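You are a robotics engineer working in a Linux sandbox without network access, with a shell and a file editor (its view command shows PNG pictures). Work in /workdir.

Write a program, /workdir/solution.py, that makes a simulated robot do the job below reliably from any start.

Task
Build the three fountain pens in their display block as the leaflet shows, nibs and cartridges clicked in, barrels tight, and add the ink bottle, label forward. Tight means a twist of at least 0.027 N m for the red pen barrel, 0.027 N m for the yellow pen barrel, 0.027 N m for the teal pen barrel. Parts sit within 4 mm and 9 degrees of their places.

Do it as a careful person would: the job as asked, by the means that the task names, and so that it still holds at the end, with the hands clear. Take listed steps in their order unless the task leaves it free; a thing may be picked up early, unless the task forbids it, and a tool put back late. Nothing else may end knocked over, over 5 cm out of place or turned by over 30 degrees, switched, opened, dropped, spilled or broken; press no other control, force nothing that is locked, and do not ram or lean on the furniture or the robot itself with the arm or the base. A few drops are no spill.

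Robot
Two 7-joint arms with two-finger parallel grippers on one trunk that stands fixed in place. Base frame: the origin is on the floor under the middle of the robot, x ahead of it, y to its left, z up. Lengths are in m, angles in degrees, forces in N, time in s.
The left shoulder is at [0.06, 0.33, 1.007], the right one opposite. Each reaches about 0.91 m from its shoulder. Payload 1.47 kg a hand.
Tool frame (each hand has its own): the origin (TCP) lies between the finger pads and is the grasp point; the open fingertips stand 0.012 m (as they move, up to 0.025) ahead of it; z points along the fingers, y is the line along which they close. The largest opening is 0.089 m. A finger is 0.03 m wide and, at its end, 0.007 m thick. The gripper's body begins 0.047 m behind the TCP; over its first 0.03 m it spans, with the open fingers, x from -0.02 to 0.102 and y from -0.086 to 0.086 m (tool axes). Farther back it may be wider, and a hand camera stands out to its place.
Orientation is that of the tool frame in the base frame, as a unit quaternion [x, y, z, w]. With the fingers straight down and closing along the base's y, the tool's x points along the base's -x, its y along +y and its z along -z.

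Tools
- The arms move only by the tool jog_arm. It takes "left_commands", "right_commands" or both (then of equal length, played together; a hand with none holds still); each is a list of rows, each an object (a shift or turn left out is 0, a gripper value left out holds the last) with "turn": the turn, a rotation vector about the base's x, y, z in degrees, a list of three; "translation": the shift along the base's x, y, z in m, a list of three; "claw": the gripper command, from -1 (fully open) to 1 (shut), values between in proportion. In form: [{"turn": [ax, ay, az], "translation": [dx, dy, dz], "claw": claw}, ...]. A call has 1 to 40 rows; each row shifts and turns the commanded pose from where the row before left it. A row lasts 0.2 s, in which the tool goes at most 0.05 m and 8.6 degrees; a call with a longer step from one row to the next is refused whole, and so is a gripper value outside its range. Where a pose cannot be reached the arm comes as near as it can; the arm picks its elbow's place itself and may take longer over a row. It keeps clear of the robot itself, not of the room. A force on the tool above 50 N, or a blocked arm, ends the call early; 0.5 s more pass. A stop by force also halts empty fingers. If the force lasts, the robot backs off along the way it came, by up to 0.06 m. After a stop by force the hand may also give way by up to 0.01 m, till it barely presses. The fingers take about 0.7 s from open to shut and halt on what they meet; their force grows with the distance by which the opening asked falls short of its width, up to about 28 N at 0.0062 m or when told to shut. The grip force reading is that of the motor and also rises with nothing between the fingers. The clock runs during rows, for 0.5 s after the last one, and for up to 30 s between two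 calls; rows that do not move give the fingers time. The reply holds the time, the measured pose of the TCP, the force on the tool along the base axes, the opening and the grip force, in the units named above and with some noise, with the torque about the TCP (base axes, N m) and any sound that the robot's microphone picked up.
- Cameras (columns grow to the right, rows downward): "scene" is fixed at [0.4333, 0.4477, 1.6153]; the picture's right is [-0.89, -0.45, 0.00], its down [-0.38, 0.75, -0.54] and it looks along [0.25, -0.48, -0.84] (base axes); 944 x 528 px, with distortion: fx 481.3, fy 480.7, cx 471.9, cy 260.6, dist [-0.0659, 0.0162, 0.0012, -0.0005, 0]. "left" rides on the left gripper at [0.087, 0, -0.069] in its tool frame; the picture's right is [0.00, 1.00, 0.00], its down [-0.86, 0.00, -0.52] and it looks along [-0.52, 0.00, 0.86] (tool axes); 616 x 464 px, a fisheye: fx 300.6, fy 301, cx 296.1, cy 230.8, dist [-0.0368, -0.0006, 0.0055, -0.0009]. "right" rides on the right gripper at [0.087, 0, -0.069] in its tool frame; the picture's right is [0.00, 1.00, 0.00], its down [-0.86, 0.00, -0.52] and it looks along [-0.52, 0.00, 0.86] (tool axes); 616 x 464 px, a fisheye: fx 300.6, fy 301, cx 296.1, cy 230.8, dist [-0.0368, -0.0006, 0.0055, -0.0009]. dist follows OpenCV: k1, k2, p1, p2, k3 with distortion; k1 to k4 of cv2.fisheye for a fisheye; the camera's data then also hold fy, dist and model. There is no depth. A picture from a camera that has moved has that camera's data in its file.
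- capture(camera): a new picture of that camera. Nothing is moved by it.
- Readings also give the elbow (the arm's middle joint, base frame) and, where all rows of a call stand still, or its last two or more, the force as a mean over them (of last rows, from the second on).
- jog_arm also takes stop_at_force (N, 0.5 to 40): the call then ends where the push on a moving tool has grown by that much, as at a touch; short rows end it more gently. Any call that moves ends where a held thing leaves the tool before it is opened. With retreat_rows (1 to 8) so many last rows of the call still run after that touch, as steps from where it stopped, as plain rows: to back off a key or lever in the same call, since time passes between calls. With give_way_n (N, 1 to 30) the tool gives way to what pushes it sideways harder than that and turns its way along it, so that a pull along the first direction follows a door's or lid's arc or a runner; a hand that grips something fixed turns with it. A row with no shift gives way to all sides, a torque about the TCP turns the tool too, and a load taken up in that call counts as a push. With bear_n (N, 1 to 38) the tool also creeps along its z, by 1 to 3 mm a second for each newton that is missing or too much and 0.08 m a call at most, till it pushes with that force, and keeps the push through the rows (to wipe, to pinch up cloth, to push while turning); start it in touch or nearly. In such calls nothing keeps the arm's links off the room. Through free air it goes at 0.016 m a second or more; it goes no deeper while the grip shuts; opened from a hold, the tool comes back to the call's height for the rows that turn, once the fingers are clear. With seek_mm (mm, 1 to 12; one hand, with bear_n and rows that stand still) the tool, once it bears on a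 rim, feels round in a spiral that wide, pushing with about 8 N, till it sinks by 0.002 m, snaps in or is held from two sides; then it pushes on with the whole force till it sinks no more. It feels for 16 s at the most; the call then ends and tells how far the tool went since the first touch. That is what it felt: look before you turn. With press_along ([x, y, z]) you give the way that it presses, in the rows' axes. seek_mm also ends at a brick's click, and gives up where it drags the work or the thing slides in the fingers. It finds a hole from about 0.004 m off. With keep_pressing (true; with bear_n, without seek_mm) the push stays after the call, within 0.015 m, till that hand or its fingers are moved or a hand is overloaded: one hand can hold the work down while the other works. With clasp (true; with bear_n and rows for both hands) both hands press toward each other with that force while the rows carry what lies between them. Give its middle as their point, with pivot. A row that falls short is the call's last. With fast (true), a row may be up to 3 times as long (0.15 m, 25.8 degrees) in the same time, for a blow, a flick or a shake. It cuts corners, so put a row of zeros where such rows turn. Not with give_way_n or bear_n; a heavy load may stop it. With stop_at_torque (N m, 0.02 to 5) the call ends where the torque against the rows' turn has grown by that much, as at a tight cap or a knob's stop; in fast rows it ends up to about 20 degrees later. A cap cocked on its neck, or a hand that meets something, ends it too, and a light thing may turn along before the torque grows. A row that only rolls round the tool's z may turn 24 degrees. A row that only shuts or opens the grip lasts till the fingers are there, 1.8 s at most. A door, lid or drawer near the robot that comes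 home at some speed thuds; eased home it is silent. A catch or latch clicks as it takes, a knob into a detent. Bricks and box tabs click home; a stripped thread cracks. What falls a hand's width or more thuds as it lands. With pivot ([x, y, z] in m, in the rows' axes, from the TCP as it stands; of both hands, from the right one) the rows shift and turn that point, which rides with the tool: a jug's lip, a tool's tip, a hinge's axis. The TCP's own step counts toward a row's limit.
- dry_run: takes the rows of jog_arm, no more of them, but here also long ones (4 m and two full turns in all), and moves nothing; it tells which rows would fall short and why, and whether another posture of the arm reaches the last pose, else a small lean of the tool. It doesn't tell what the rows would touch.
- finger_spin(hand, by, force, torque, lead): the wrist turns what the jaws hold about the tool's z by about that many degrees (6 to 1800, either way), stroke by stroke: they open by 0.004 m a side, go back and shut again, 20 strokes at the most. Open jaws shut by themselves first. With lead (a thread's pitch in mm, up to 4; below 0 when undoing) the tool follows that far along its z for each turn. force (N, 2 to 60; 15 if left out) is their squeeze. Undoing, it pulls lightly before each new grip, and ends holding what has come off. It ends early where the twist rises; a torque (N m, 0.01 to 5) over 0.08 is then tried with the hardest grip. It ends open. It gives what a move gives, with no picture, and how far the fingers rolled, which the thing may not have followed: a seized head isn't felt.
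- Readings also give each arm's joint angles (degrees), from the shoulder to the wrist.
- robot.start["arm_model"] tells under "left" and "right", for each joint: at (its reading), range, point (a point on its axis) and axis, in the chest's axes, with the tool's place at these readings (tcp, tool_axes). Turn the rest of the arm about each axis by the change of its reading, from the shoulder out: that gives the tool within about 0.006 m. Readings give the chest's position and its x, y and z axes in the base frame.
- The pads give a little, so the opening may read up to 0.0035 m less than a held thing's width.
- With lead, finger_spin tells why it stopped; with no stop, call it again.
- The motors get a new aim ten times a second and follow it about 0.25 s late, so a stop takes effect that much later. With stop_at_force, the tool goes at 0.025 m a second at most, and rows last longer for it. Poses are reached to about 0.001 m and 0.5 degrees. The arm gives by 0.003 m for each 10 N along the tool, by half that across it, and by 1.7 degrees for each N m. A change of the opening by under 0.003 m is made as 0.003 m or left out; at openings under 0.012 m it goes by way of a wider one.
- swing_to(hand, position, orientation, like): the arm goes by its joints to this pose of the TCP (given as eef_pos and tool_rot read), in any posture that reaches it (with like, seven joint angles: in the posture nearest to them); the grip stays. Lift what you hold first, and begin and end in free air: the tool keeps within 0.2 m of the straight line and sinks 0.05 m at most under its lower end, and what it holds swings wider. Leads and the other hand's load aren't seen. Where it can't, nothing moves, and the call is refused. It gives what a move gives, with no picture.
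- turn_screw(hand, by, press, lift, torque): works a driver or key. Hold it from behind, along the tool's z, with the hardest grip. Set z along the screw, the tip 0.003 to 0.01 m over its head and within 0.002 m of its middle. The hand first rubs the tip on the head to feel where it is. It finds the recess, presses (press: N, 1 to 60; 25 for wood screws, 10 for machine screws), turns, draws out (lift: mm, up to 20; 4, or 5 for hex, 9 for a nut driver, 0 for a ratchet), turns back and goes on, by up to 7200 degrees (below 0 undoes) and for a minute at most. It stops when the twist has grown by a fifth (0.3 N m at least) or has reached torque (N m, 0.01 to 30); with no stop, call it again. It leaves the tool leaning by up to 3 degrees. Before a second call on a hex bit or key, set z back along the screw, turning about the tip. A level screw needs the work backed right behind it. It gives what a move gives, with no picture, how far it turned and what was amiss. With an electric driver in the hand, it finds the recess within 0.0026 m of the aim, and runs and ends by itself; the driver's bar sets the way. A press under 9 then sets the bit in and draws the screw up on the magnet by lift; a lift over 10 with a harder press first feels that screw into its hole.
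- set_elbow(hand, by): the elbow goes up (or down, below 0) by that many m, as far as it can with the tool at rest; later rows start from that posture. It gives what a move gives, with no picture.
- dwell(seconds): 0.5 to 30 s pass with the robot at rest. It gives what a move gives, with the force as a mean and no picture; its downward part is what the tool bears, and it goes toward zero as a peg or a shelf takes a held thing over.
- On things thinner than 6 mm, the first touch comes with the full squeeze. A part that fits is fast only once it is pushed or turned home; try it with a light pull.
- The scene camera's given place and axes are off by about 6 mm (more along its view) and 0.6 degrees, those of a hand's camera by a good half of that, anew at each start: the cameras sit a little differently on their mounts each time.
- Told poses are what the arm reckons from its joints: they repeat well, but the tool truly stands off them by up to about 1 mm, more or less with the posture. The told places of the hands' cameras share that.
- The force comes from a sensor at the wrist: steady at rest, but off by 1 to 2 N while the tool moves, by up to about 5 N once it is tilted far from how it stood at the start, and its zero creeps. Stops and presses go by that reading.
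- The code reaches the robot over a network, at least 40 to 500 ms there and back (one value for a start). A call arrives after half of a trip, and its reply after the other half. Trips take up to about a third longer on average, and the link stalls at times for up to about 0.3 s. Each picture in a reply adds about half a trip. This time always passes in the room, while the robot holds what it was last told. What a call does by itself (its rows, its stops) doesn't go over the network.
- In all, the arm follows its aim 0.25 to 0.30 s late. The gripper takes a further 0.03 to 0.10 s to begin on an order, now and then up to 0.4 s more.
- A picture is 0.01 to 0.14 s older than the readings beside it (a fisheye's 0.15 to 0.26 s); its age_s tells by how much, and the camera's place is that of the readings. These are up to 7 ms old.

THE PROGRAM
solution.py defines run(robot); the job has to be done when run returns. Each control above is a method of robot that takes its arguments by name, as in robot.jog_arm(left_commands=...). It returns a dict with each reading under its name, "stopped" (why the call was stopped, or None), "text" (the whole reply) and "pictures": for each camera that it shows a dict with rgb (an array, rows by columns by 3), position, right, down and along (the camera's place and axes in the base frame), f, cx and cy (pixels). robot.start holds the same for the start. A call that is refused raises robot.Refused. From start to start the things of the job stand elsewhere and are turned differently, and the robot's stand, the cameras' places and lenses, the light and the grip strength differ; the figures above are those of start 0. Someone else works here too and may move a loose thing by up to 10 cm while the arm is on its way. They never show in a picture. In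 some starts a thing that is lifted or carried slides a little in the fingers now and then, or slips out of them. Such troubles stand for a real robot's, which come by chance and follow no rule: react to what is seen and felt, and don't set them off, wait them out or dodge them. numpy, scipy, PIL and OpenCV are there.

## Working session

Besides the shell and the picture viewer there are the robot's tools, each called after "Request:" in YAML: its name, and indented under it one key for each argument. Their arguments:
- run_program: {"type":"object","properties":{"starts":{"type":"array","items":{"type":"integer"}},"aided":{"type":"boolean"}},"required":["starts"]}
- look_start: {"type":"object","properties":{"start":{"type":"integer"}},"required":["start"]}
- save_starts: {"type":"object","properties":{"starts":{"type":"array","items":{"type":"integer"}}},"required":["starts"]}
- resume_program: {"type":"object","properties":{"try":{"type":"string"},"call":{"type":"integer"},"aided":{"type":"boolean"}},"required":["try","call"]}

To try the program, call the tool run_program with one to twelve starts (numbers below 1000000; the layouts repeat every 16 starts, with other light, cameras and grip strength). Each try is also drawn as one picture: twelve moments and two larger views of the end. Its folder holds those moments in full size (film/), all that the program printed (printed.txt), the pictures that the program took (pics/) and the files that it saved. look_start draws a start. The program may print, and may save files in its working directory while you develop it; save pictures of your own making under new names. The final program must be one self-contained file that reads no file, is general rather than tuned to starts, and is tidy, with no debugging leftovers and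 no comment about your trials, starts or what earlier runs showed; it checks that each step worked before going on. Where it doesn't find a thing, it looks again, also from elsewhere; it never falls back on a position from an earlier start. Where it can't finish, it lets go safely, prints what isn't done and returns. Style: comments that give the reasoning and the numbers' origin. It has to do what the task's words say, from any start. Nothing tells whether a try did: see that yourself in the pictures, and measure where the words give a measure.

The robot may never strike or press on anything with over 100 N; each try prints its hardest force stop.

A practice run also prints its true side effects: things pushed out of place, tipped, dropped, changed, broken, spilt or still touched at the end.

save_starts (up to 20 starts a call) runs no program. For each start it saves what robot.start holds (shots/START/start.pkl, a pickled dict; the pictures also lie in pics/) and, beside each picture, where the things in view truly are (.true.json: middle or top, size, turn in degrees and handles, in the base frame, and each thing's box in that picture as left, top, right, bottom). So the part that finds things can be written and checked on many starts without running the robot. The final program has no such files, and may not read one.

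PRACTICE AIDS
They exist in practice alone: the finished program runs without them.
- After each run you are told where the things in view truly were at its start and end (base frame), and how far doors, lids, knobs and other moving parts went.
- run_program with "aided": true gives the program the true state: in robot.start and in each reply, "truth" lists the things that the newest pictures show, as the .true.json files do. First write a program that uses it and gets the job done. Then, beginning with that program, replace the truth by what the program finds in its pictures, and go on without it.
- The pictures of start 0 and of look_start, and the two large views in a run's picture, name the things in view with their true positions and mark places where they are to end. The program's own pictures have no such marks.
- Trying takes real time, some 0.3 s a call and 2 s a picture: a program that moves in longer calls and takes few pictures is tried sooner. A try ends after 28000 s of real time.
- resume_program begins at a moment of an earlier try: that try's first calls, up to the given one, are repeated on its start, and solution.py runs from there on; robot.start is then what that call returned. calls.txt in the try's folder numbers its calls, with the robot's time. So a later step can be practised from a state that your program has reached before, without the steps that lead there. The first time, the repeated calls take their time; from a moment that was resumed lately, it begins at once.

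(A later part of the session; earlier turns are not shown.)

Request:
run_program:
  starts: [0]
  aided: true

```text
start 0: the program ran to its end; ended at 30 s after 26 calls; force stops 0; side effects: none; picture: runs/002_start0/film.png
truly, at the start (base frame, m): pen display block middle [0.775, 0.008, 0.756], turned -94.0 degrees; red pen cap middle [0.712, 0.273, 0.775], turned -105.0 degrees; yellow pen cap middle [0.697, 0.215, 0.775], turned -105.0 degrees; teal pen cap middle [0.727, 0.331, 0.775], turned -105.0 degrees; square ink bottle middle [0.578, -0.17, 0.77], turned -58.0 degrees; red nib unit middle [0.637, 0.231, 0.785], turned -105.0 degrees; red ink cartridge middle [0.705, -0.338, 0.769], turned -84.0 degrees; red pen barrel middle [0.758, -0.272, 0.785], turned -84.0 degrees; yellow nib unit middle [0.668, 0.347, 0.785], turned -105.0 degrees; yellow ink cartridge middle [0.699, -0.278, 0.769], turned -84.0 degrees; yellow pen barrel middle [0.765, -0.331, 0.785], turned -84.0 degrees; teal nib unit middle [0.652, 0.289, 0.785], turned -105.0 degrees; teal ink cartridge middle [0.692, -0.219, 0.769], turned -84.0 degrees; teal pen barrel middle [0.752, -0.212, 0.785], turned -84.0 degrees; pen parts rack middle [0.684, 0.281, 0.765], turned -105.0 degrees; pen parts rack middle [0.729, -0.275, 0.75], turned -84.0 degrees
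truly, at the end (base frame, m): pen display block middle [0.775, 0.008, 0.756], turned -94.0 degrees; red pen cap middle [0.712, 0.273, 0.775], turned -105.0 degrees; teal pen cap middle [0.727, 0.331, 0.775], turned -105.0 degrees; square ink bottle middle [0.578, -0.17, 0.77], turned -58.0 degrees; red nib unit middle [0.637, 0.231, 0.785], turned -105.0 degrees; red ink cartridge middle [0.705, -0.338, 0.769], turned -84.0 degrees; red pen barrel middle [0.758, -0.272, 0.785], turned -84.0 degrees; yellow nib unit middle [0.668, 0.347, 0.785], turned -105.0 degrees; yellow ink cartridge middle [0.699, -0.278, 0.769], turned -84.0 degrees; yellow pen barrel middle [0.765, -0.331, 0.785], turned -84.0 degrees; teal nib unit middle [0.652, 0.289, 0.785], turned -105.0 degrees; teal ink cartridge middle [0.692, -0.219, 0.769], turned -84.0 degrees; teal pen barrel middle [0.752, -0.212, 0.785], turned -84.0 degrees; pen parts rack middle [0.729, -0.275, 0.75], turned -84.0 degrees; pen parts rack middle [0.684, 0.281, 0.765], turned -105.0 degrees
_force', 'right_joint angles', 'right_elbow', "left joints allow a turn about the tool's z of", 'chest position', 'chest axes', 'truth', 'pictures'])
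cap 2.15 ['stopped', 'text', 'taken', 'truth', 'pictures'] taken
goto left [0.68, 0.28, 0.85] real 1.31 [] None [0.68, 0.2802, 0.8502] [-25.8, 43.8, 41.9, 85.0, -31.4, 63.1, -172.5] 5.5
cap 1.97 ['stopped', 'text', 'taken', 'truth', 'pictures'] taken
goto left [0.66, 0.28, 0.83] real 1.76 [] None [0.6603, 0.281, 0.8299] [-35.1, 30.5, 35.6, 120.3, -46.3, 8.2, -158.0] 7.2
cap 2.55 ['stopped', 'text', 'taken', 'truth', 'pictures'] taken
goto left [0.76, 0.0, 0.9] real 2.15 [] None [0.7415, 0.0518, 0.8882] [17.4, 72.4, 33.0, 19.3, -32.9, 85.8, -158.1] 10.4
cap 1.59 ['stopped', 'text', 'taken', 'truth', 'pictures'] taken
goto left [0.775, 0.04, 0.82] real 1.14 [] None [0.7415, 0.0514, 0.8854] [17.3, 72.5, 33.3, 19.8, -33.1, 85.5, -157.9] 11.6
cap 1.4 ['stopped', 'text', 'taken', 'truth', 'pictures'] taken
goto left [0.78, 0.0, 0.9] real 1.71 [] None [0.7799, -0.0013, 0.8997] [13.0, 49.4, 19.9, 73.1, -66.2, 29.0, -111.9] 13.7
cap 1.84 ['stopped', 'text', 'taken', 'truth', 'pictures'] taken
goto left [0.8, 0.0, 0.94] real 1.41 [] None [0.8006, 0.0007, 0.9405] [12.1, 56.5, 29.8, 53.4, -49.9, 47.4, -135.1] 15.0
cap 1.79 ['stopped', 'text', 'taken', 'truth', 'pictures'] taken
goto left [0.55, 0.3, 1.0] real 1.6 [] None [0.5496, 0.2992, 0.9996] [-41.4, 3.6, 46.0, 108.6, -2.5, 68.5, -174.8] 17.8
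goto right [0.72, -0.275, 0.95] real 3.16 [] None [0.7194, -0.2756, 0.9509] [158.1, -52.1, -126.2, 58.2, -39.7, 85.7, -164.4] 21.2
cap 1.71 ['stopped', 'text', 'taken', 'truth', 'pictures'] taken
goto right [0.72, -0.275, 0.86] real 1.76 [] None [0.7205, -0.2735, 0.86] [154.9, -57.2, -126.3, 67.4, -44.4, 75.5, -160.8] 23.4
cap 2.34 ['stopped', 'text', 'taken', 'truth', 'pictures'] taken
goto right [0.7, -0.275, 0.85] real 1.29 [] None [0.7001, -0.2763, 0.8494] [136.8, -41.2, -128.5, 108.3, -68.2, 25.9, -135.6] 25.2
cap 1.64 ['stopped', 'text', 'taken', 'truth', 'pictures'] taken
goto right [0.578, -0.17, 0.86] real 2.37 [] None [0.5781, -0.1696, 0.8591] [141.4, -42.7, -112.1, 105.7, -44.6, 63.7, -165.4] 27.8
cap 1.77 ['stopped', 'text', 'taken', 'truth', 'pictures'] taken
goto right [0.578, -0.17, 0.83] real 2.31 [] None [0.5781, -0.1693, 0.8302] [129.9, -39.2, -113.4, 124.6, -60.1, 30.7, -156.1] 30.1
cap 2.88 ['stopped', 'text', 'taken', 'truth', 'pictures'] taken
cap 1.47 ['stopped', 'text', 'taken', 'truth', 'pictures'] taken
```

```bash
cd /workdir; ls -R runs/002_start0; cut -c1-900 runs/002_start0/printed.txt | head -30; cat runs/002_start0/calls.txt | cut -c1-200 | head
```

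```text
runs/002_start0:
calls.txt
film
film.png
pics
printed.txt
solution.py

runs/002_start0/film:
00_0s.png
01_5s.png
02_5s.png
03_11s.png
04_18s.png
05_18s.png
06_23s.png
07_23s.png
08_30s.png
09_30s.png
10_30s.png
11_30s.png

runs/002_start0/pics:
000_left.json
000_left.png
000_right.json
000_right.png
000_scene.json
000_scene.png
002_left.json
002_left.png
005_left.json
005_left.png
007_left.json
007_left.png
009_left.json
009_left.png
012_left.json
012_left.png
014_left.json
014_left.png
016_left.json
016_left.png
020_right.json
020_right.png
023_right.json
023_right.png
025_right.json
025_right.png
027_right.json
027_right.png
030_right.json
030_right.png
031_scene.json
031_scene.png
[{'name': 'pen display block', 'centre': [0.775, 0.008, 0.756], 'size': [0.25, 0.08, 0.032], 'yaw': -94.0, 'tilt': 0, 'foot_top_z': [0.74, 0.772]}, {'name': 'red pen cap', 'centre': [0.712, 0.273, 0.775], 'size': [0.017, 0.02, 0.062], 'yaw': -105.0, 'tilt': 0, 'foot_top_z': [0.744, 0.806]}, {'name': 'yellow pen cap', 'centre': [0.697, 0.215, 0.775], 'size': [0.017, 0.02, 0.062], 'yaw': -105.0, 'tilt': 0, 'foot_top_z': [0.744, 0.806]}, {'name': 'teal pen cap', 'centre': [0.727, 0.331, 0.775], 'size': [0.017, 0.02, 0.062], 'yaw': -105.0, 'tilt': 0, 'foot_top_z': [0.744, 0.806]}, {'name': 'square ink bottle', 'centre': [0.578, -0.17, 0.77], 'size': [0.035, 0.035, 0.061], 'yaw': -58.0, 'tilt': 0, 'foot_top_z': [0.74, 0.801]}, {'name': 'red nib unit', 'centre': [0.637, 0.231, 0.785], 'size': [0.016, 0.016, 0.043], 'yaw': -105.0, 'tilt': 0, 'foot_top_z': [0.764, 0.807]}, {'name': 'red ink cart
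['Refused', 'start']
goto left [0.68, 0.28, 0.95] real 2.9 [] None [0.6802, 0.279, 0.9505] [-25.5, 39.0, 45.3, 75.7, -27.2, 76.4, -175.5] 3.2
clock: 3.2
left_eef_pos: [0.6802, 0.279, 0.9505]
left_tool_rot: [0.131, 0.991, -0.001, -0.001]
left_contact_force: [-0.1, 0.1, -0.1]
left_ft_torque: [-0.01, -0.01, 0.0]
left_finger_gap: 0.0888
left_grasp_force: 0.0
left_joint angles: [-25.5, 39.0, 45.3, 75.7, -27.2, 76.4, -175.5]
left_elbow: [0.2679, 0.3881, 1.2119]
right_eef_pos: [0.4216, -0.2871, 1.022]
right_tool_rot: [0.0, 1.0, 0.0, 0.0]
right_contact_force: [0.0, 0.2, -0.2]
right_ft_torque: [-0.02, 0.01, -0.01]
right_finger_gap: 0.0888
right_grasp_force: 0.0
right_joint angles: [65.6, -35.2, -46.4, 128.4, -25.2, 78.7, -149.7]
right_elbow: [0.0369, -0.4728, 1.2672]
left joints allow a turn about the tool's z of: [0.0, -360.0]
chest position: [-0.0001, 0.0001, 1.0071]
chest axes: [[1.0, 0.0, 0.0], [0.0, 1.0, 0.0], [0.0, 0.0, 1.0]]
dict_keys(['stopped', 'text', 'clock', 'left_eef_pos', 'left_tool_rot', 'left_contact_force', 'left_ft_torque', 'left_finger_gap', 'left_grasp_force', 'left_joint angles', 'left_elbow', 'right_eef_pos', 'right_tool_rot', 'right_contact_force', 'right_ft_torque', 'right_finger_gap', 'right_grasp_force', 'right_joint angles', 'right_elbow', "left joints allow a turn about the tool's z of", 'chest position', 'chest axes', 'truth', 'pictures'])
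cap 2.15 ['stopped', 'text', 'taken', 'truth', 'pictures'] taken
goto left [0.68, 0.28, 0.85] real 1.31 [] None [0.68, 0.2802, 0.8502] [-25.8, 43.8, 41.9, 85.0, -31.4, 63.1, -172.5] 5.5
cap 1.97 ['stopped', 'text', 'taken', 'truth', 'pictures'] taken
goto left [0.66, 0.28, 0.83] real 1.76 [] None [0.6603, 0.281, 0.8299] [-35.1, 30.5, 35.6, 120.3, -46.3, 8.2, -158.0] 7.2
cap 2.55 ['stopped', 'text', 'taken', 'truth', 'pictures'] taken
goto left [0.76, 0.0, 0.9] real 2.15 [] None [0.7415, 0.0518, 0.8882] [17.4, 72.4, 33.0, 19.3, -32.9, 85.8, -158.1] 10.4
1 3.2 s jog_arm
2 3.3 s capture
3 5.5 s jog_arm
4 5.5 s capture
5 7.2 s jog_arm
6 7.3 s capture
7 10.4 s jog_arm
8 10.5 s capture
9 11.6 s jog_arm
10 11.7 s capture
```

```bash
cd /workdir; cat > dev/mont.py <<'EOF'
import sys
from PIL import Image, ImageDraw
def mont(files,out,cols=2,scale=1.0,crop=None):
    ims=[Image.open(f).convert('RGB') for f in files]
    if crop: ims=[i.crop(crop) for i in ims]
    ims=[i.resize((int(i.width*scale),int(i.height*scale)),Image.LANCZOS) for i in ims]
    w=max(i.width for i in ims);h=max(i.height for i in ims)
    M=Image.new('RGB',(w*cols,h*((len(ims)+cols-1)//cols)))
    for k,i in enumerate(ims):
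        ImageDraw.Draw(i).text((3,3),files[k].split('/')[-1],fill=(255,255,0))
        M.paste(i,((k%cols)*w,(k//cols)*h))
    M.save(out)
if __name__=='__main__':
    out=sys.argv[1];cols=int(sys.argv[2]);scale=float(sys.argv[3]);crop=None if sys.argv[4]=='-' else tuple(map(int,sys.argv[4].split(',')))
    mont(sys.argv[5:],out,cols,scale,crop)
EOF
P=runs/002_start0/pics; python3 dev/mont.py /tmp/a.png 2 1.5 - $P/002_left.png $P/005_left.png $P/007_left.png $P/009_left.png;  python3 dev/mont.py /tmp/b.png 2 1.5 - $P/023_right.png $P/025_right.png $P/027_right.png $P/030_right.png; python3 dev/mont.py /tmp/c.png 1 2.5 - $P/014_left.png
```

```text
(no output)
```

View /tmp/a.png

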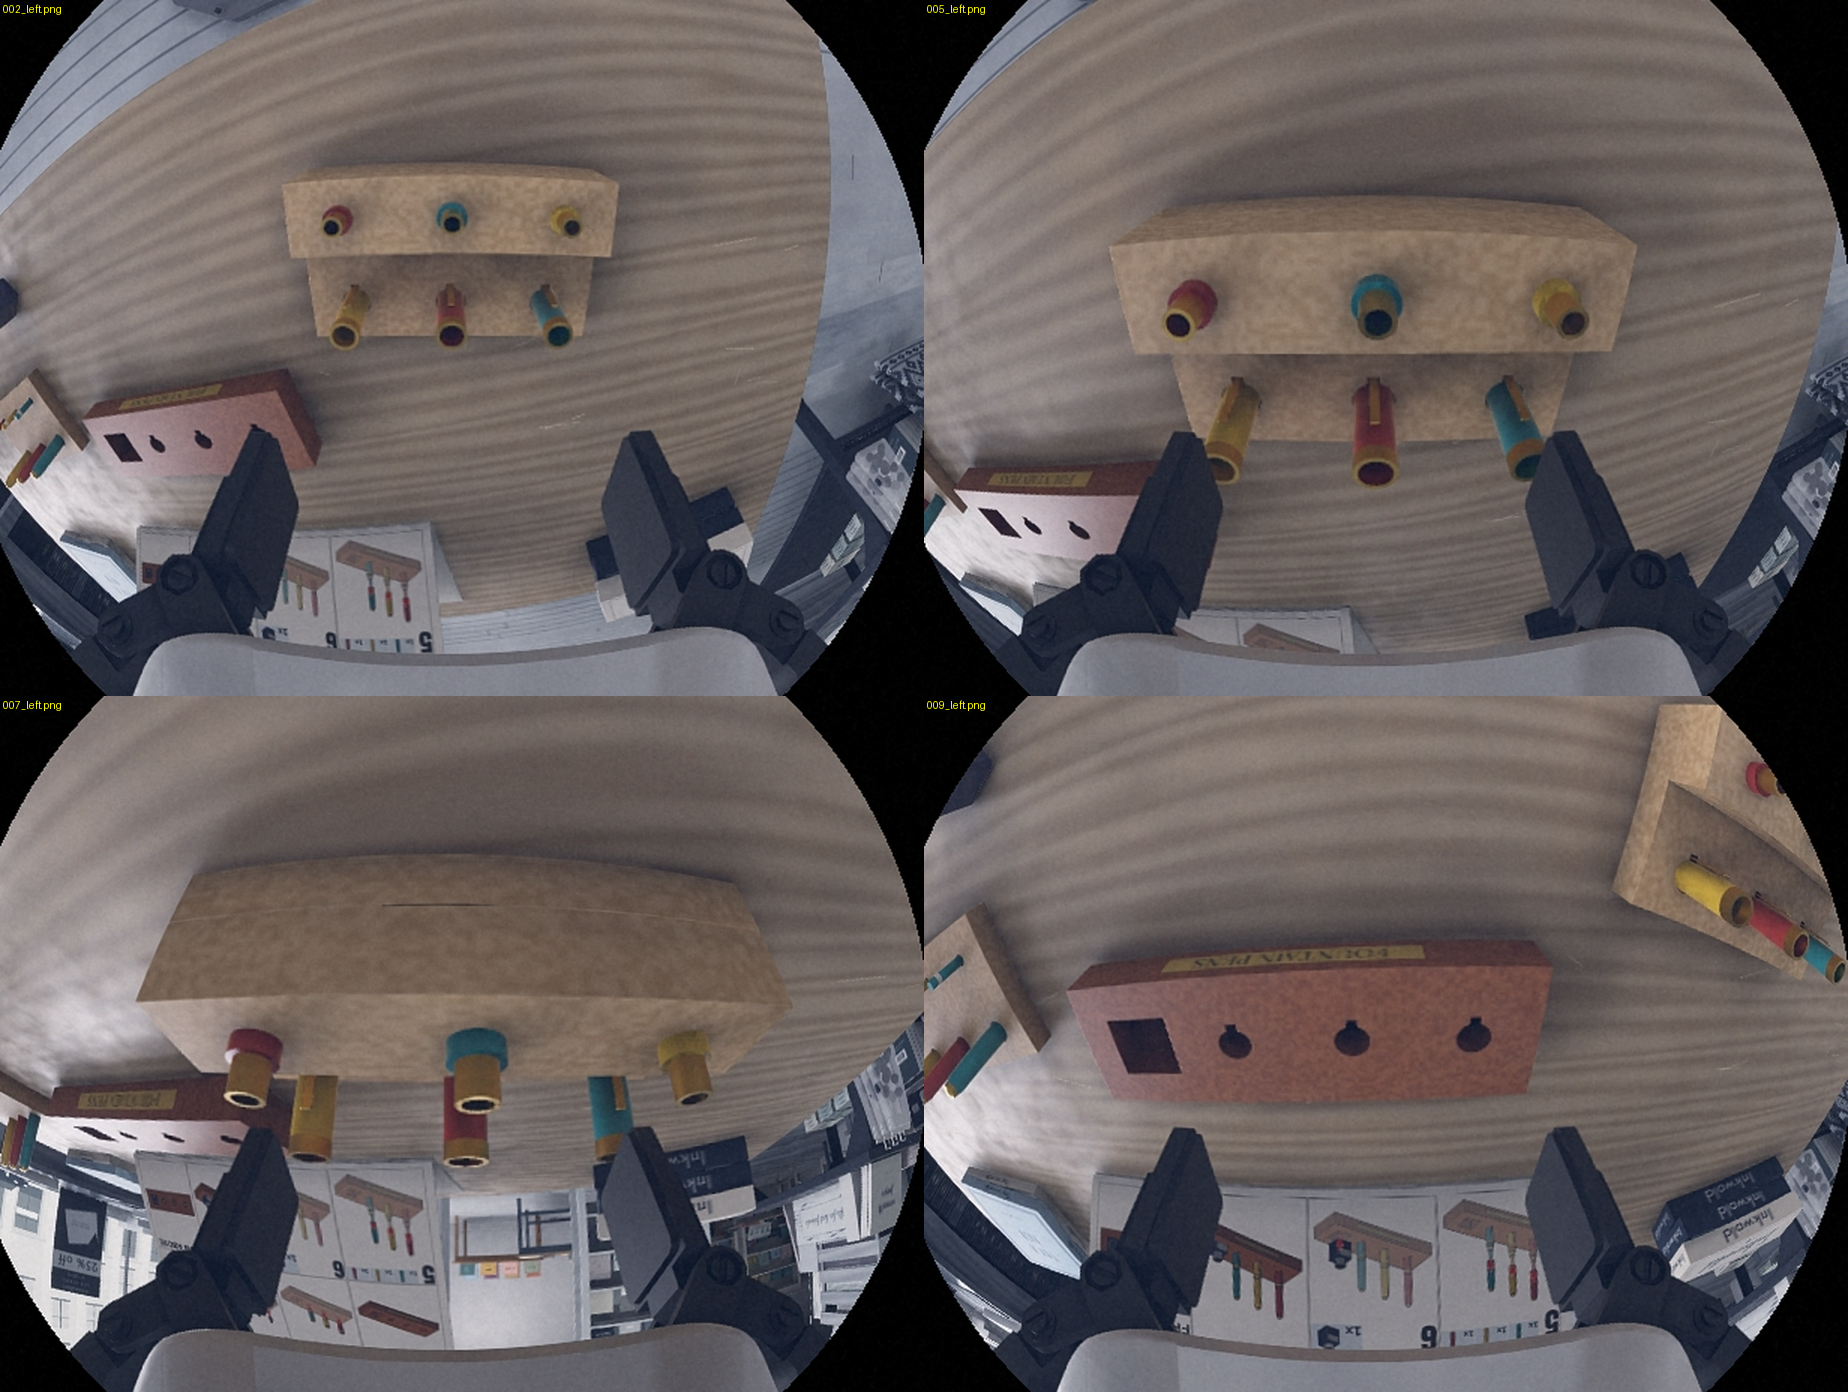

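View /tmp/b.png

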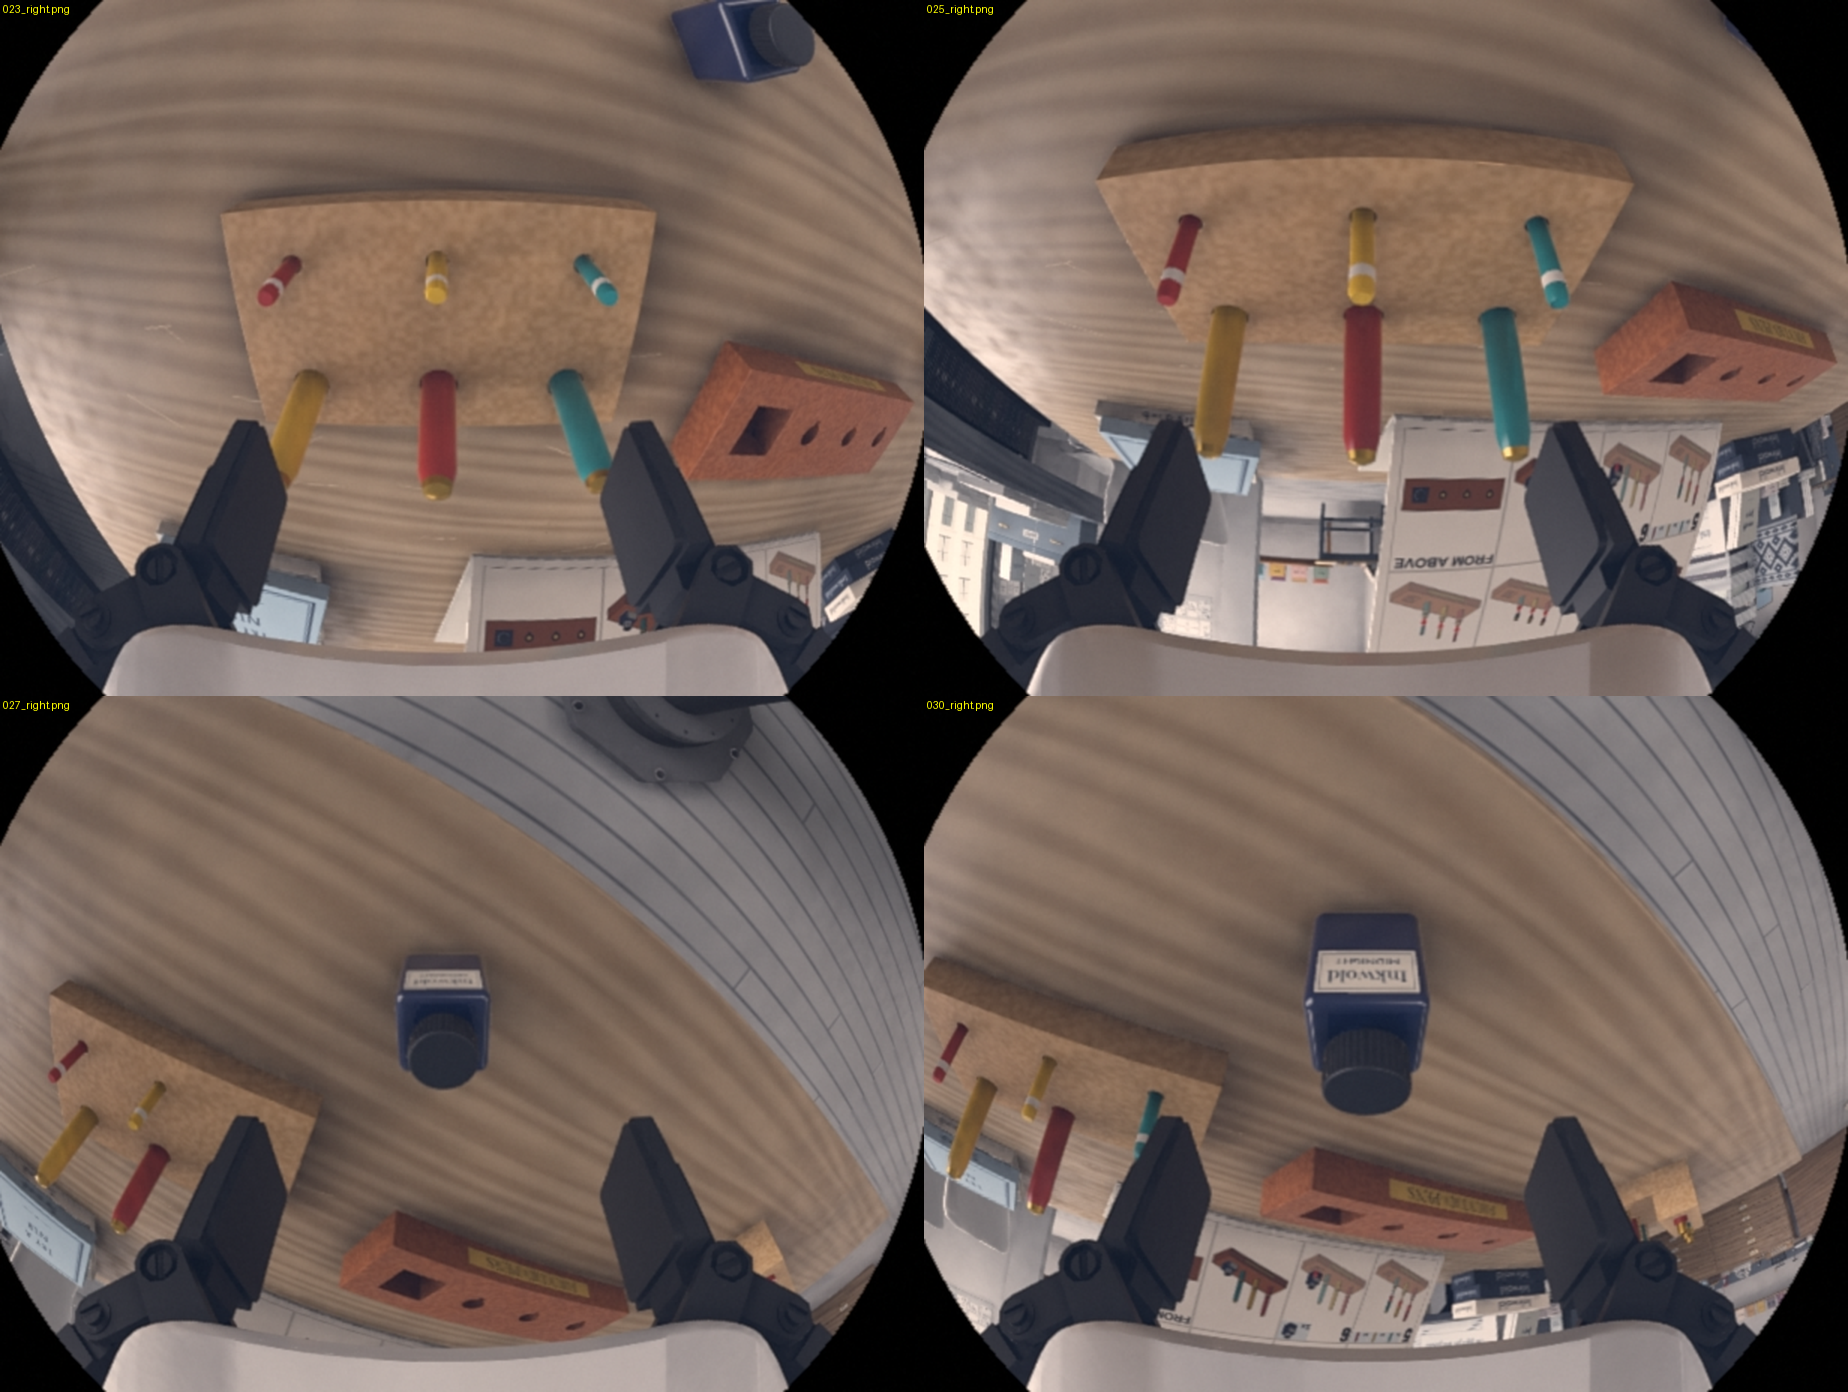

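View /tmp/c.png

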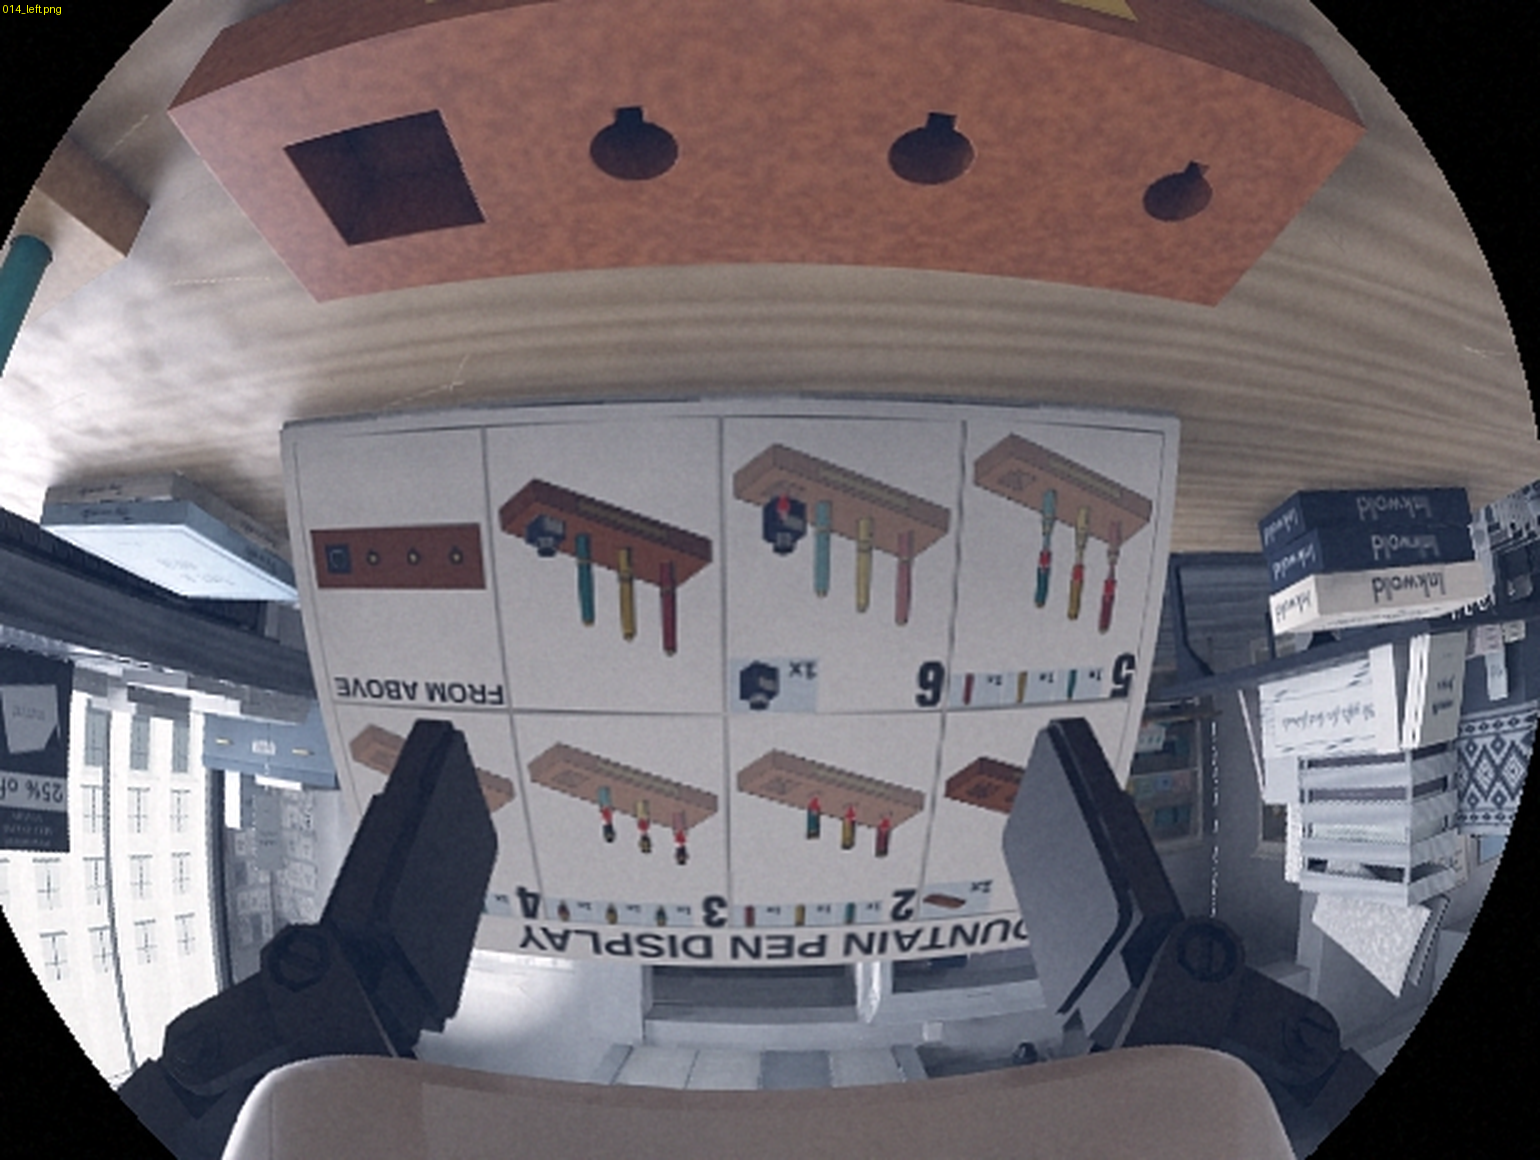

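```bash
cd /workdir; cat > dev/kin.py <<'EOF'
import numpy as np, pickle, json
from scipy.spatial.transform import Rotation as Rot
d=pickle.load(open('/workdir/shots/0/start.pkl','rb'))
def fk(m,q,chest=np.array([0,0,1.007])):
    R=np.eye(3);t=np.zeros(3);pts=[];axs=[]
    for i in range(7):
        p=R@np.array(m['point'][i])+t;a=R@np.array(m['axis'][i]);a/=np.linalg.norm(a)
        pts.append(p+chest);axs.append(a)
        Q=Rot.from_rotvec(a*np.radians(q[i]-m['at'][i])).as_matrix()
        R=Q@R;t=Q@(t-p)+p
    return R@np.array(m['tcp'])+t+chest,R@np.array(m['tool_axes']).T,np.array(pts),np.array(axs)
if __name__=='__main__':
    np.set_printoptions(precision=4,suppress=True)
    m=d['arm_model']['left']
    for q in ([17.4, 72.4, 33.0, 19.3, -32.9, 85.8, -158.1],[13.0, 49.4, 19.9, 73.1, -66.2, 29.0, -111.9],[-25.5, 39.0, 45.3, 75.7, -27.2, 76.4, -175.5]):
        p,R,pts,axs=fk(m,q);print(p,R[:,2],pts[4],np.linalg.norm(pts[4]-pts[0]))
    for q4 in range(-3,60,6):
        p,R,pts,axs=fk(m,[0,0,0,q4,0,0,0]);print(q4,np.linalg.norm(pts[4]-pts[0]))
    p,R,pts,axs=fk(m,[0]*7);print(p,R,pts,axs)
    p,R,pts,axs=fk(d['arm_model']['right'],[0]*7);print(p,R,pts,axs)
    for s in range(16):
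        T={}
        for c in ('scene','left','right'):
            for x in json.load(open(f'/workdir/shots/{s}/pics/000_{c}.true.json'))['things']: T[x['name']]=x
        L=np.array([0.06,0.33]);Rr=np.array([0.06,-0.33])
        dist=lambda n,S: np.linalg.norm(np.array(T[n]['centre'][:2])-S) if n in T else 0
        b=T['pen display block'];c=np.array(b['centre'][:2]);u=np.array([np.cos(np.radians(b['yaw'])),np.sin(np.radians(b['yaw']))])
        hs=[c+u*k for k in (-0.085,-0.025,0.035,0.09)]
        print(s,'caps %.3f'%max(dist(k+' pen cap',L) for k in ('red','yellow','teal')),'barrel %.3f'%max(dist(k+' pen barrel',Rr) for k in ('red','yellow','teal')),
          'L',np.array([np.linalg.norm(h-L) for h in hs]).round(3),'R',np.array([np.linalg.norm(h-Rr) for h in hs]).round(3),'yaws',b['yaw'],T['red pen cap']['yaw'],T['red pen barrel']['yaw'],T['square ink bottle']['yaw'],
          T['red pen cap']['centre'][:2],T['red pen barrel']['centre'][:2],T['yellow pen cap']['centre'][1]<T['red pen cap']['centre'][1]<T['teal pen cap']['centre'][1])
EOF
python3 dev/kin.py
```

```text
[0.7419 0.0517 0.8886] [ 0.0965 -0.019  -0.9951] [0.6512 0.0919 1.1271] 0.6485707155806645
[ 0.78   -0.0009  0.9001] [ 0.7036 -0.0466 -0.7091] [0.5912 0.0824 1.0554] 0.5880684131873426
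[0.68   0.278  0.9501] [-0.003  -0.0028 -1.    ] [0.6092 0.3043 1.1971] 0.5817236680817456
-3 0.6324908100188662
3 0.6391897760678369
9 0.6441494133150928
15 0.6473558373492373
21 0.6488000765657229
27 0.6484780911504259
33 0.6463907816955002
39 0.6425439872750704
45 0.636948473018866
51 0.6296199074355898
57 0.620578829972735
[-0.041   0.33    1.8894] [[-1.     -0.0001  0.    ]
 [ 0.0001 -1.     -0.0001]
 [ 0.     -0.0001  1.    ]] [[ 0.06    0.33    1.007 ]
 [ 0.06    0.33    1.007 ]
 [ 0.06    0.33    1.3   ]
 [ 0.1125  0.33    1.3   ]
 [ 0.035   0.33    1.6426]
 [ 0.035   0.33    1.6426]
 [-0.041   0.33    1.7396]] [[ 0.      0.     -1.    ]
 [ 0.0001  1.      0.    ]
 [-0.     -0.     -1.    ]
 [ 0.0001  1.      0.    ]
 [-0.     -0.     -1.    ]
 [ 0.0001  1.      0.0001]
 [-0.      0.0001 -1.    ]]
[-0.0409 -0.33    1.8894] [[-1.     -0.0001  0.0001]
 [ 0.0001 -1.      0.0001]
 [ 0.0001  0.0001  1.    ]] [[ 0.06   -0.33    1.007 ]
 [ 0.06   -0.33    1.007 ]
 [ 0.06   -0.33    1.3   ]
 [ 0.1125 -0.33    1.3   ]
 [ 0.035  -0.33    1.6426]
 [ 0.035  -0.33    1.6426]
 [-0.041  -0.33    1.7396]] [[ 0.      0.      1.    ]
 [ 0.      1.      0.    ]
 [-0.0001  0.      1.    ]
 [ 0.      1.     -0.    ]
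 [-0.      0.0001  1.    ]
 [ 0.      1.     -0.    ]
 [ 0.0001  0.0001  1.    ]]
0 caps 0.667 barrel 0.705 L [0.759 0.776 0.797 0.82 ] R [0.836 0.803 0.774 0.751] yaws -94.0 -105.0 -84.0 -58.0 [0.712, 0.273] [0.758, -0.272] True
1 caps 0.598 barrel 0.674 L [0.758 0.791 0.827 0.863] R [0.82  0.804 0.792 0.785] yaws -78.0 -103.0 -85.0 -72.0 [0.643, 0.234] [0.725, -0.251] True
2 caps 0.685 barrel 0.753 L [0.649 0.692 0.737 0.781] R [0.725 0.713 0.707 0.705] yaws -69.0 -98.0 -114.0 -47.0 [0.737, 0.28] [0.784, -0.301] True
3 caps 0.705 barrel 0.725 L [0.688 0.734 0.782 0.827] R [0.76  0.756 0.758 0.763] yaws -63.0 -57.0 -120.0 -89.0 [0.726, 0.285] [0.752, -0.308] True
4 caps 0.655 barrel 0.759 L [0.682 0.698 0.718 0.741] R [0.78  0.743 0.708 0.68 ] yaws -96.0 -93.0 -99.0 -55.0 [0.705, 0.262] [0.798, -0.255] True
5 caps 0.621 barrel 0.717 L [0.788 0.796 0.809 0.825] R [0.858 0.82  0.784 0.755] yaws -102.0 -71.0 -107.0 -49.0 [0.634, 0.202] [0.756, -0.312] True
6 caps 0.641 barrel 0.730 L [0.789 0.789 0.793 0.8  ] R [0.835 0.79  0.746 0.709] yaws -113.0 -91.0 -68.0 -80.0 [0.685, 0.245] [0.768, -0.268] True
7 caps 0.624 barrel 0.716 L [0.78  0.79  0.804 0.821] R [0.836 0.798 0.764 0.735] yaws -102.0 -90.0 -76.0 -96.0 [0.641, 0.163] [0.76, -0.3] True
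8 caps 0.668 barrel 0.746 L [0.658 0.704 0.752 0.797] R [0.718 0.711 0.709 0.712] yaws -66.0 -63.0 -113.0 -45.0 [0.691, 0.27] [0.78, -0.322] True
9 caps 0.664 barrel 0.684 L [0.69  0.724 0.761 0.798] R [0.768 0.749 0.734 0.724] yaws -78.0 -104.0 -88.0 -38.0 [0.71, 0.292] [0.733, -0.258] True
10 caps 0.609 barrel 0.745 L [0.696 0.713 0.736 0.759] R [0.761 0.725 0.692 0.666] yaws -97.0 -87.0 -105.0 -77.0 [0.646, 0.237] [0.779, -0.269] True
11 caps 0.713 barrel 0.695 L [0.741 0.762 0.786 0.812] R [0.799 0.769 0.741 0.72 ] yaws -93.0 -74.0 -96.0 -86.0 [0.742, 0.247] [0.741, -0.282] True
12 caps 0.713 barrel 0.695 L [0.656 0.702 0.751 0.797] R [0.722 0.717 0.716 0.72 ] yaws -64.0 -89.0 -103.0 -64.0 [0.765, 0.283] [0.736, -0.299] True
13 caps 0.684 barrel 0.700 L [0.694 0.723 0.756 0.789] R [0.758 0.732 0.712 0.696] yaws -85.0 -61.0 -80.0 -78.0 [0.709, 0.289] [0.75, -0.259] True
14 caps 0.608 barrel 0.737 L [0.783 0.779 0.78  0.785] R [0.858 0.812 0.766 0.727] yaws -113.0 -100.0 -109.0 -80.0 [0.628, 0.145] [0.765, -0.25] True
15 caps 0.590 barrel 0.715 L [0.716 0.76  0.807 0.851] R [0.776 0.772 0.773 0.778] yaws -65.0 -94.0 -110.0 -70.0 [0.622, 0.197] [0.745, -0.273] True
```

```bash
cd /workdir; cat > dev/cam.py <<'EOF'
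import numpy as np, json, cv2
from PIL import Image
def load(path):
    j=json.load(open(path+'.json')); j['rgb']=np.array(Image.open(path+'.png').convert('RGB'))
    for k in ('position','right','down','along','dist'): j[k]=np.array(j[k],float)
    return j
def proj(c,P):
    R=np.array([c['right'],c['down'],c['along']]); q=(np.asarray(P)-c['position'])@R.T
    k=c['dist']
    if c['model']=='fisheye':
        r=np.hypot(q[...,0],q[...,1])+1e-12; t=np.arctan2(r,q[...,2]); t2=t*t
        td=t*(1+t2*(k[0]+t2*(k[1]+t2*(k[2]+t2*k[3]))))
        x=q[...,0]/r*td;y=q[...,1]/r*td
    else:
        a=q[...,0]/q[...,2];b=q[...,1]/q[...,2];r2=a*a+b*b;s=1+r2*(k[0]+r2*(k[1]+r2*k[4]))
        x=a*s+2*k[2]*a*b+k[3]*(r2+2*a*a);y=b*s+k[2]*(r2+2*b*b)+2*k[3]*a*b
    return np.stack([c['f']*x+c['cx'],c['fy']*y+c['cy']],-1)
def plane(c,o,u,v,ur,vr,res):
    U,V=np.meshgrid(np.arange(ur[0],ur[1],res),np.arange(vr[0],vr[1],res))
    P=np.array(o)+U[...,None]*np.array(u)+V[...,None]*np.array(v)
    m=proj(c,P).astype(np.float32)
    return cv2.remap(c['rgb'],m[...,0],m[...,1],cv2.INTER_CUBIC)
def grid(im,ur,vr,res,step=0.01):
    im=im.copy()
    for u in np.arange(np.ceil(ur[0]/step)*step,ur[1],step):
        x=int(round((u-ur[0])/res)); cv2.line(im,(x,0),(x,8),(0,255,0)); cv2.putText(im,str(int(round(u*1000))),(x-8,20),0,0.35,(0,255,0))
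        for v in np.arange(np.ceil(vr[0]/step)*step,vr[1],step):
            y=int(round((v-vr[0])/res)); cv2.circle(im,(x,y),1,(0,255,0),-1)
    for v in np.arange(np.ceil(vr[0]/step)*step,vr[1],step):
        y=int(round((v-vr[0])/res)); cv2.putText(im,str(int(round(v*1000))),(0,y+4),0,0.35,(0,255,0))
    return im
EOF
cat > /tmp/t.py <<'EOF'
import sys; sys.path.insert(0,'dev')
from cam import *
P='runs/002_start0/pics/'
def ax(y): y=np.radians(y); return np.array([np.cos(y),np.sin(y),0]),np.array([np.sin(y),-np.cos(y),0])
ims=[]
ur=(-0.14,0.14);res=0.0002
for f,o,y,vr in (('009_left',[0.775,0.008,0.772],-94,(-0.05,0.05)),('014_left',[0.775,0.008,0.772],-94,(-0.05,0.05))):
    u,v=ax(y); ims.append(grid(plane(load(P+f),o,u,v,ur,vr,res),ur,vr,res))
Image.fromarray(np.vstack(ims)).save('/tmp/a.png')
EOF
python3 /tmp/t.py
```

```text
(no output)
```

View /tmp/a.png

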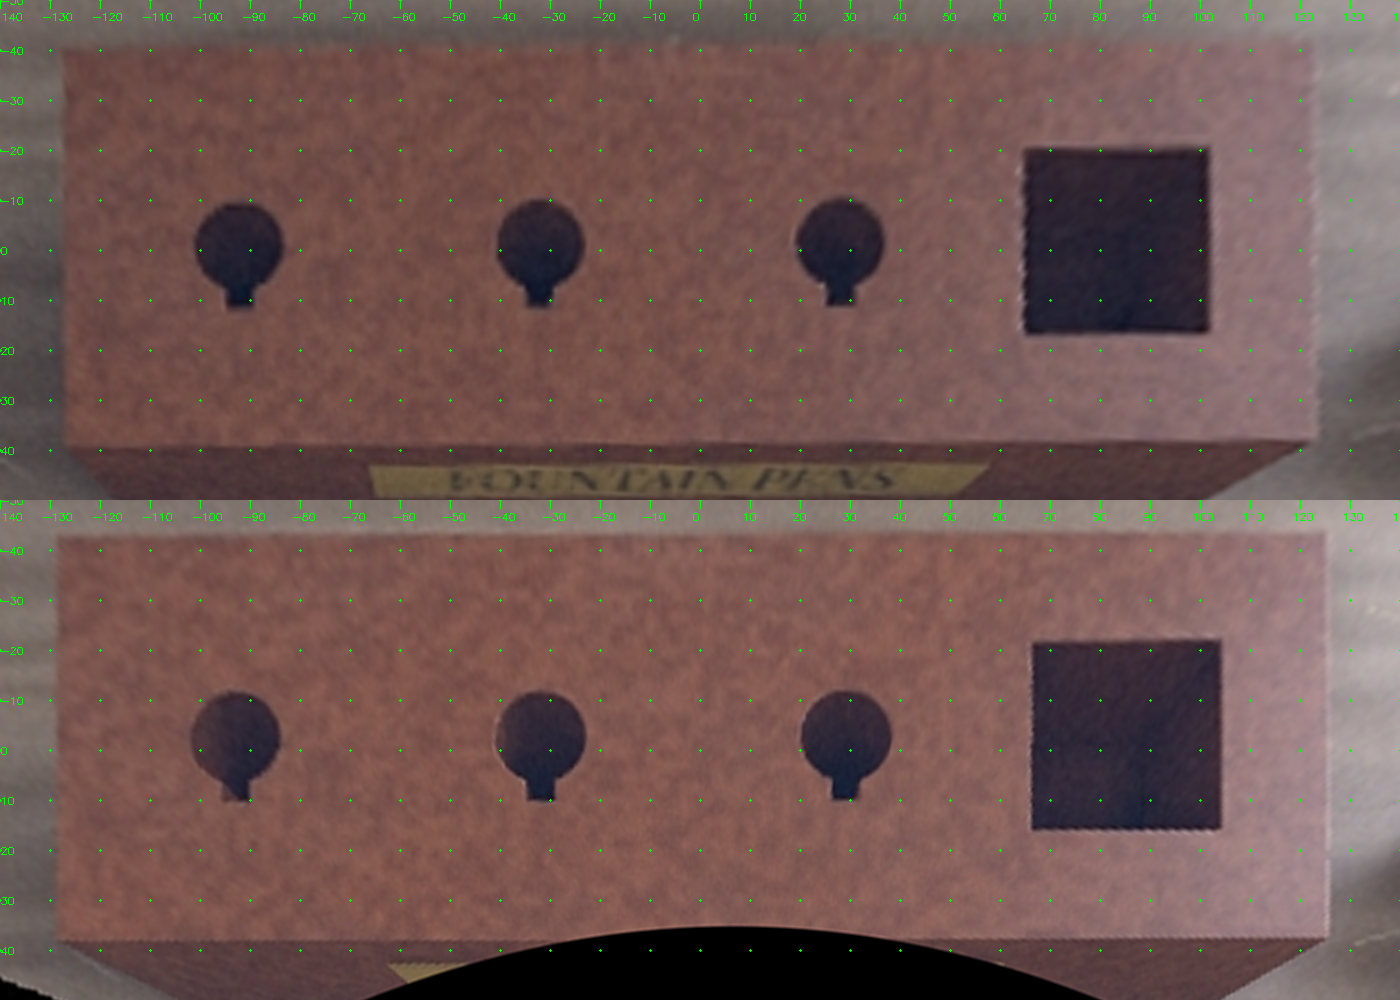

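```bash
cd /workdir; cat > dev/lib.py <<'EOF'
import numpy as np, time, pickle
from scipy.spatial.transform import Rotation as Rot
np.set_printoptions(precision=4,suppress=True,linewidth=160)
SH={'left':np.array([0.06,0.33]),'right':np.array([0.06,-0.33])}
def ori(a,t):
    a=np.radians(a);t=np.radians(t)
    z=np.array([np.sin(t)*np.cos(a),np.sin(t)*np.sin(a),-np.cos(t)]);x=np.array([np.cos(t)*np.cos(a),np.cos(t)*np.sin(a),np.sin(t)])
    return Rot.from_matrix(np.array([x,np.cross(z,x),z]).T)
def claw(g): return float(np.clip(1-2*g/0.0888,-1,1))
def az(h,p): d=np.array(p[:2])-SH[h]; return np.degrees(np.arctan2(d[1],d[0]))
class B:
    def __init__(s,robot):
        s.rb=robot;s.r=robot.start;s.T={};s.upd(s.r)
    def upd(s,r):
        for x in r.get('truth',[]): s.T[x['name']]=x
    def pos(s,h): return np.array(s.r[h+'_eef_pos'])
    def rot(s,h): return Rot.from_quat(s.r[h+'_tool_rot'])
    def show(s,h,tag,t0=None):
        r=s.r
        extra=[l for l in r['text'].split('\n') if not l.startswith(('left_','right_','clock','chest','left joints','right joints'))]
        print(tag,h[0],'t',r['clock'],'p',r[h+'_eef_pos'],'z',s.rot(h).as_matrix()[:,2].round(3),'F',r[h+'_contact_force'],'M',r[h+'_ft_torque'],'g',r[h+'_finger_gap'],r[h+'_grasp_force'],'q',r[h+'_joint angles'],r['stopped'] or '',extra or '', '' if t0 is None else 'real %.1f'%(time.time()-t0))
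    def jog(s,h,rows,tag='jog',**k):
        t=time.time();s.r=s.rb.jog_arm(**{h+'_commands':rows},**k);s.show(h,tag,t);return s.r
    def goto(s,h,p,R=None,g=None,step=0.04,tag='goto',**k):
        R=s.rot(h) if R is None else R
        d=np.array(p)-s.pos(h); w=(R*s.rot(h).inv()).as_rotvec(degrees=True)
        n=int(max(1,np.ceil(np.linalg.norm(d)/step),np.ceil(np.linalg.norm(w)/8)))
        rows=[{'translation':list(d/n),'turn':list(w/n)} for _ in range(n)]
        if g is not None:
            for x in rows: x['claw']=claw(g)
        return s.jog(h,rows,tag+' '+str(np.round(p,4)),**k)
    def grip(s,h,g): return s.jog(h,[{'claw':claw(g)}],'grip')
    def swing(s,h,p,R,like):
        s.r=s.rb.swing_to(hand=h,position=list(p),orientation=list(R.as_quat()),like=like);s.show(h,'swing')
    def cap(s,c):
        r=s.rb.capture(camera=c);s.upd(r);return r['pictures'][c]
    def tr(s,*ns):
        for n in ns: x=s.T[n];print('  truth',n,x['centre'],x['yaw'],x['tilt'],x['foot_top_z'])
    def hole(s,u):
        b=s.T['pen display block'];y=np.radians(b['yaw']);return np.array(b['centre'][:2])+u*np.array([np.cos(y),np.sin(y)])
EOF
cat > /tmp/e.py <<'EOF'
def run(robot):
    b=B(robot)
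    b.swing('left',[0.6,0.25,0.95],ori(-10,35),[10,10,0,90,0,45,0])
    b.swing('right',[0.6,-0.25,0.95],ori(10,35),[10,10,0,90,0,45,0])
    b.cap('left');b.cap('right');b.cap('scene')
    H=b.hole(-0.09);ah=az('left',H)
    c=b.T['red pen cap'];a=ah+c['yaw']-b.T['pen display block']['yaw']
    print(H,ah,a)
    C=np.array(c['centre'][:2])
    b.goto('left',[*C,0.86],ori(a,35),0.04);b.cap('left')
    b.goto('left',[*C,0.812],ori(a,35));b.cap('left')
    b.grip('left',0);b.cap('left')
    b.goto('left',[*C,0.88],ori(a,35),step=0.015);b.cap('left')
    b.goto('left',[0.62,0.1,0.92],ori(-10,35));b.cap('left')
    b.goto('right',[0.62,-0.03,0.86],ori(90,60),0.0888)
    b.cap('right');b.cap('scene')
EOF
cat dev/lib.py /tmp/e.py > solution.py
```

```text
(no output)
```

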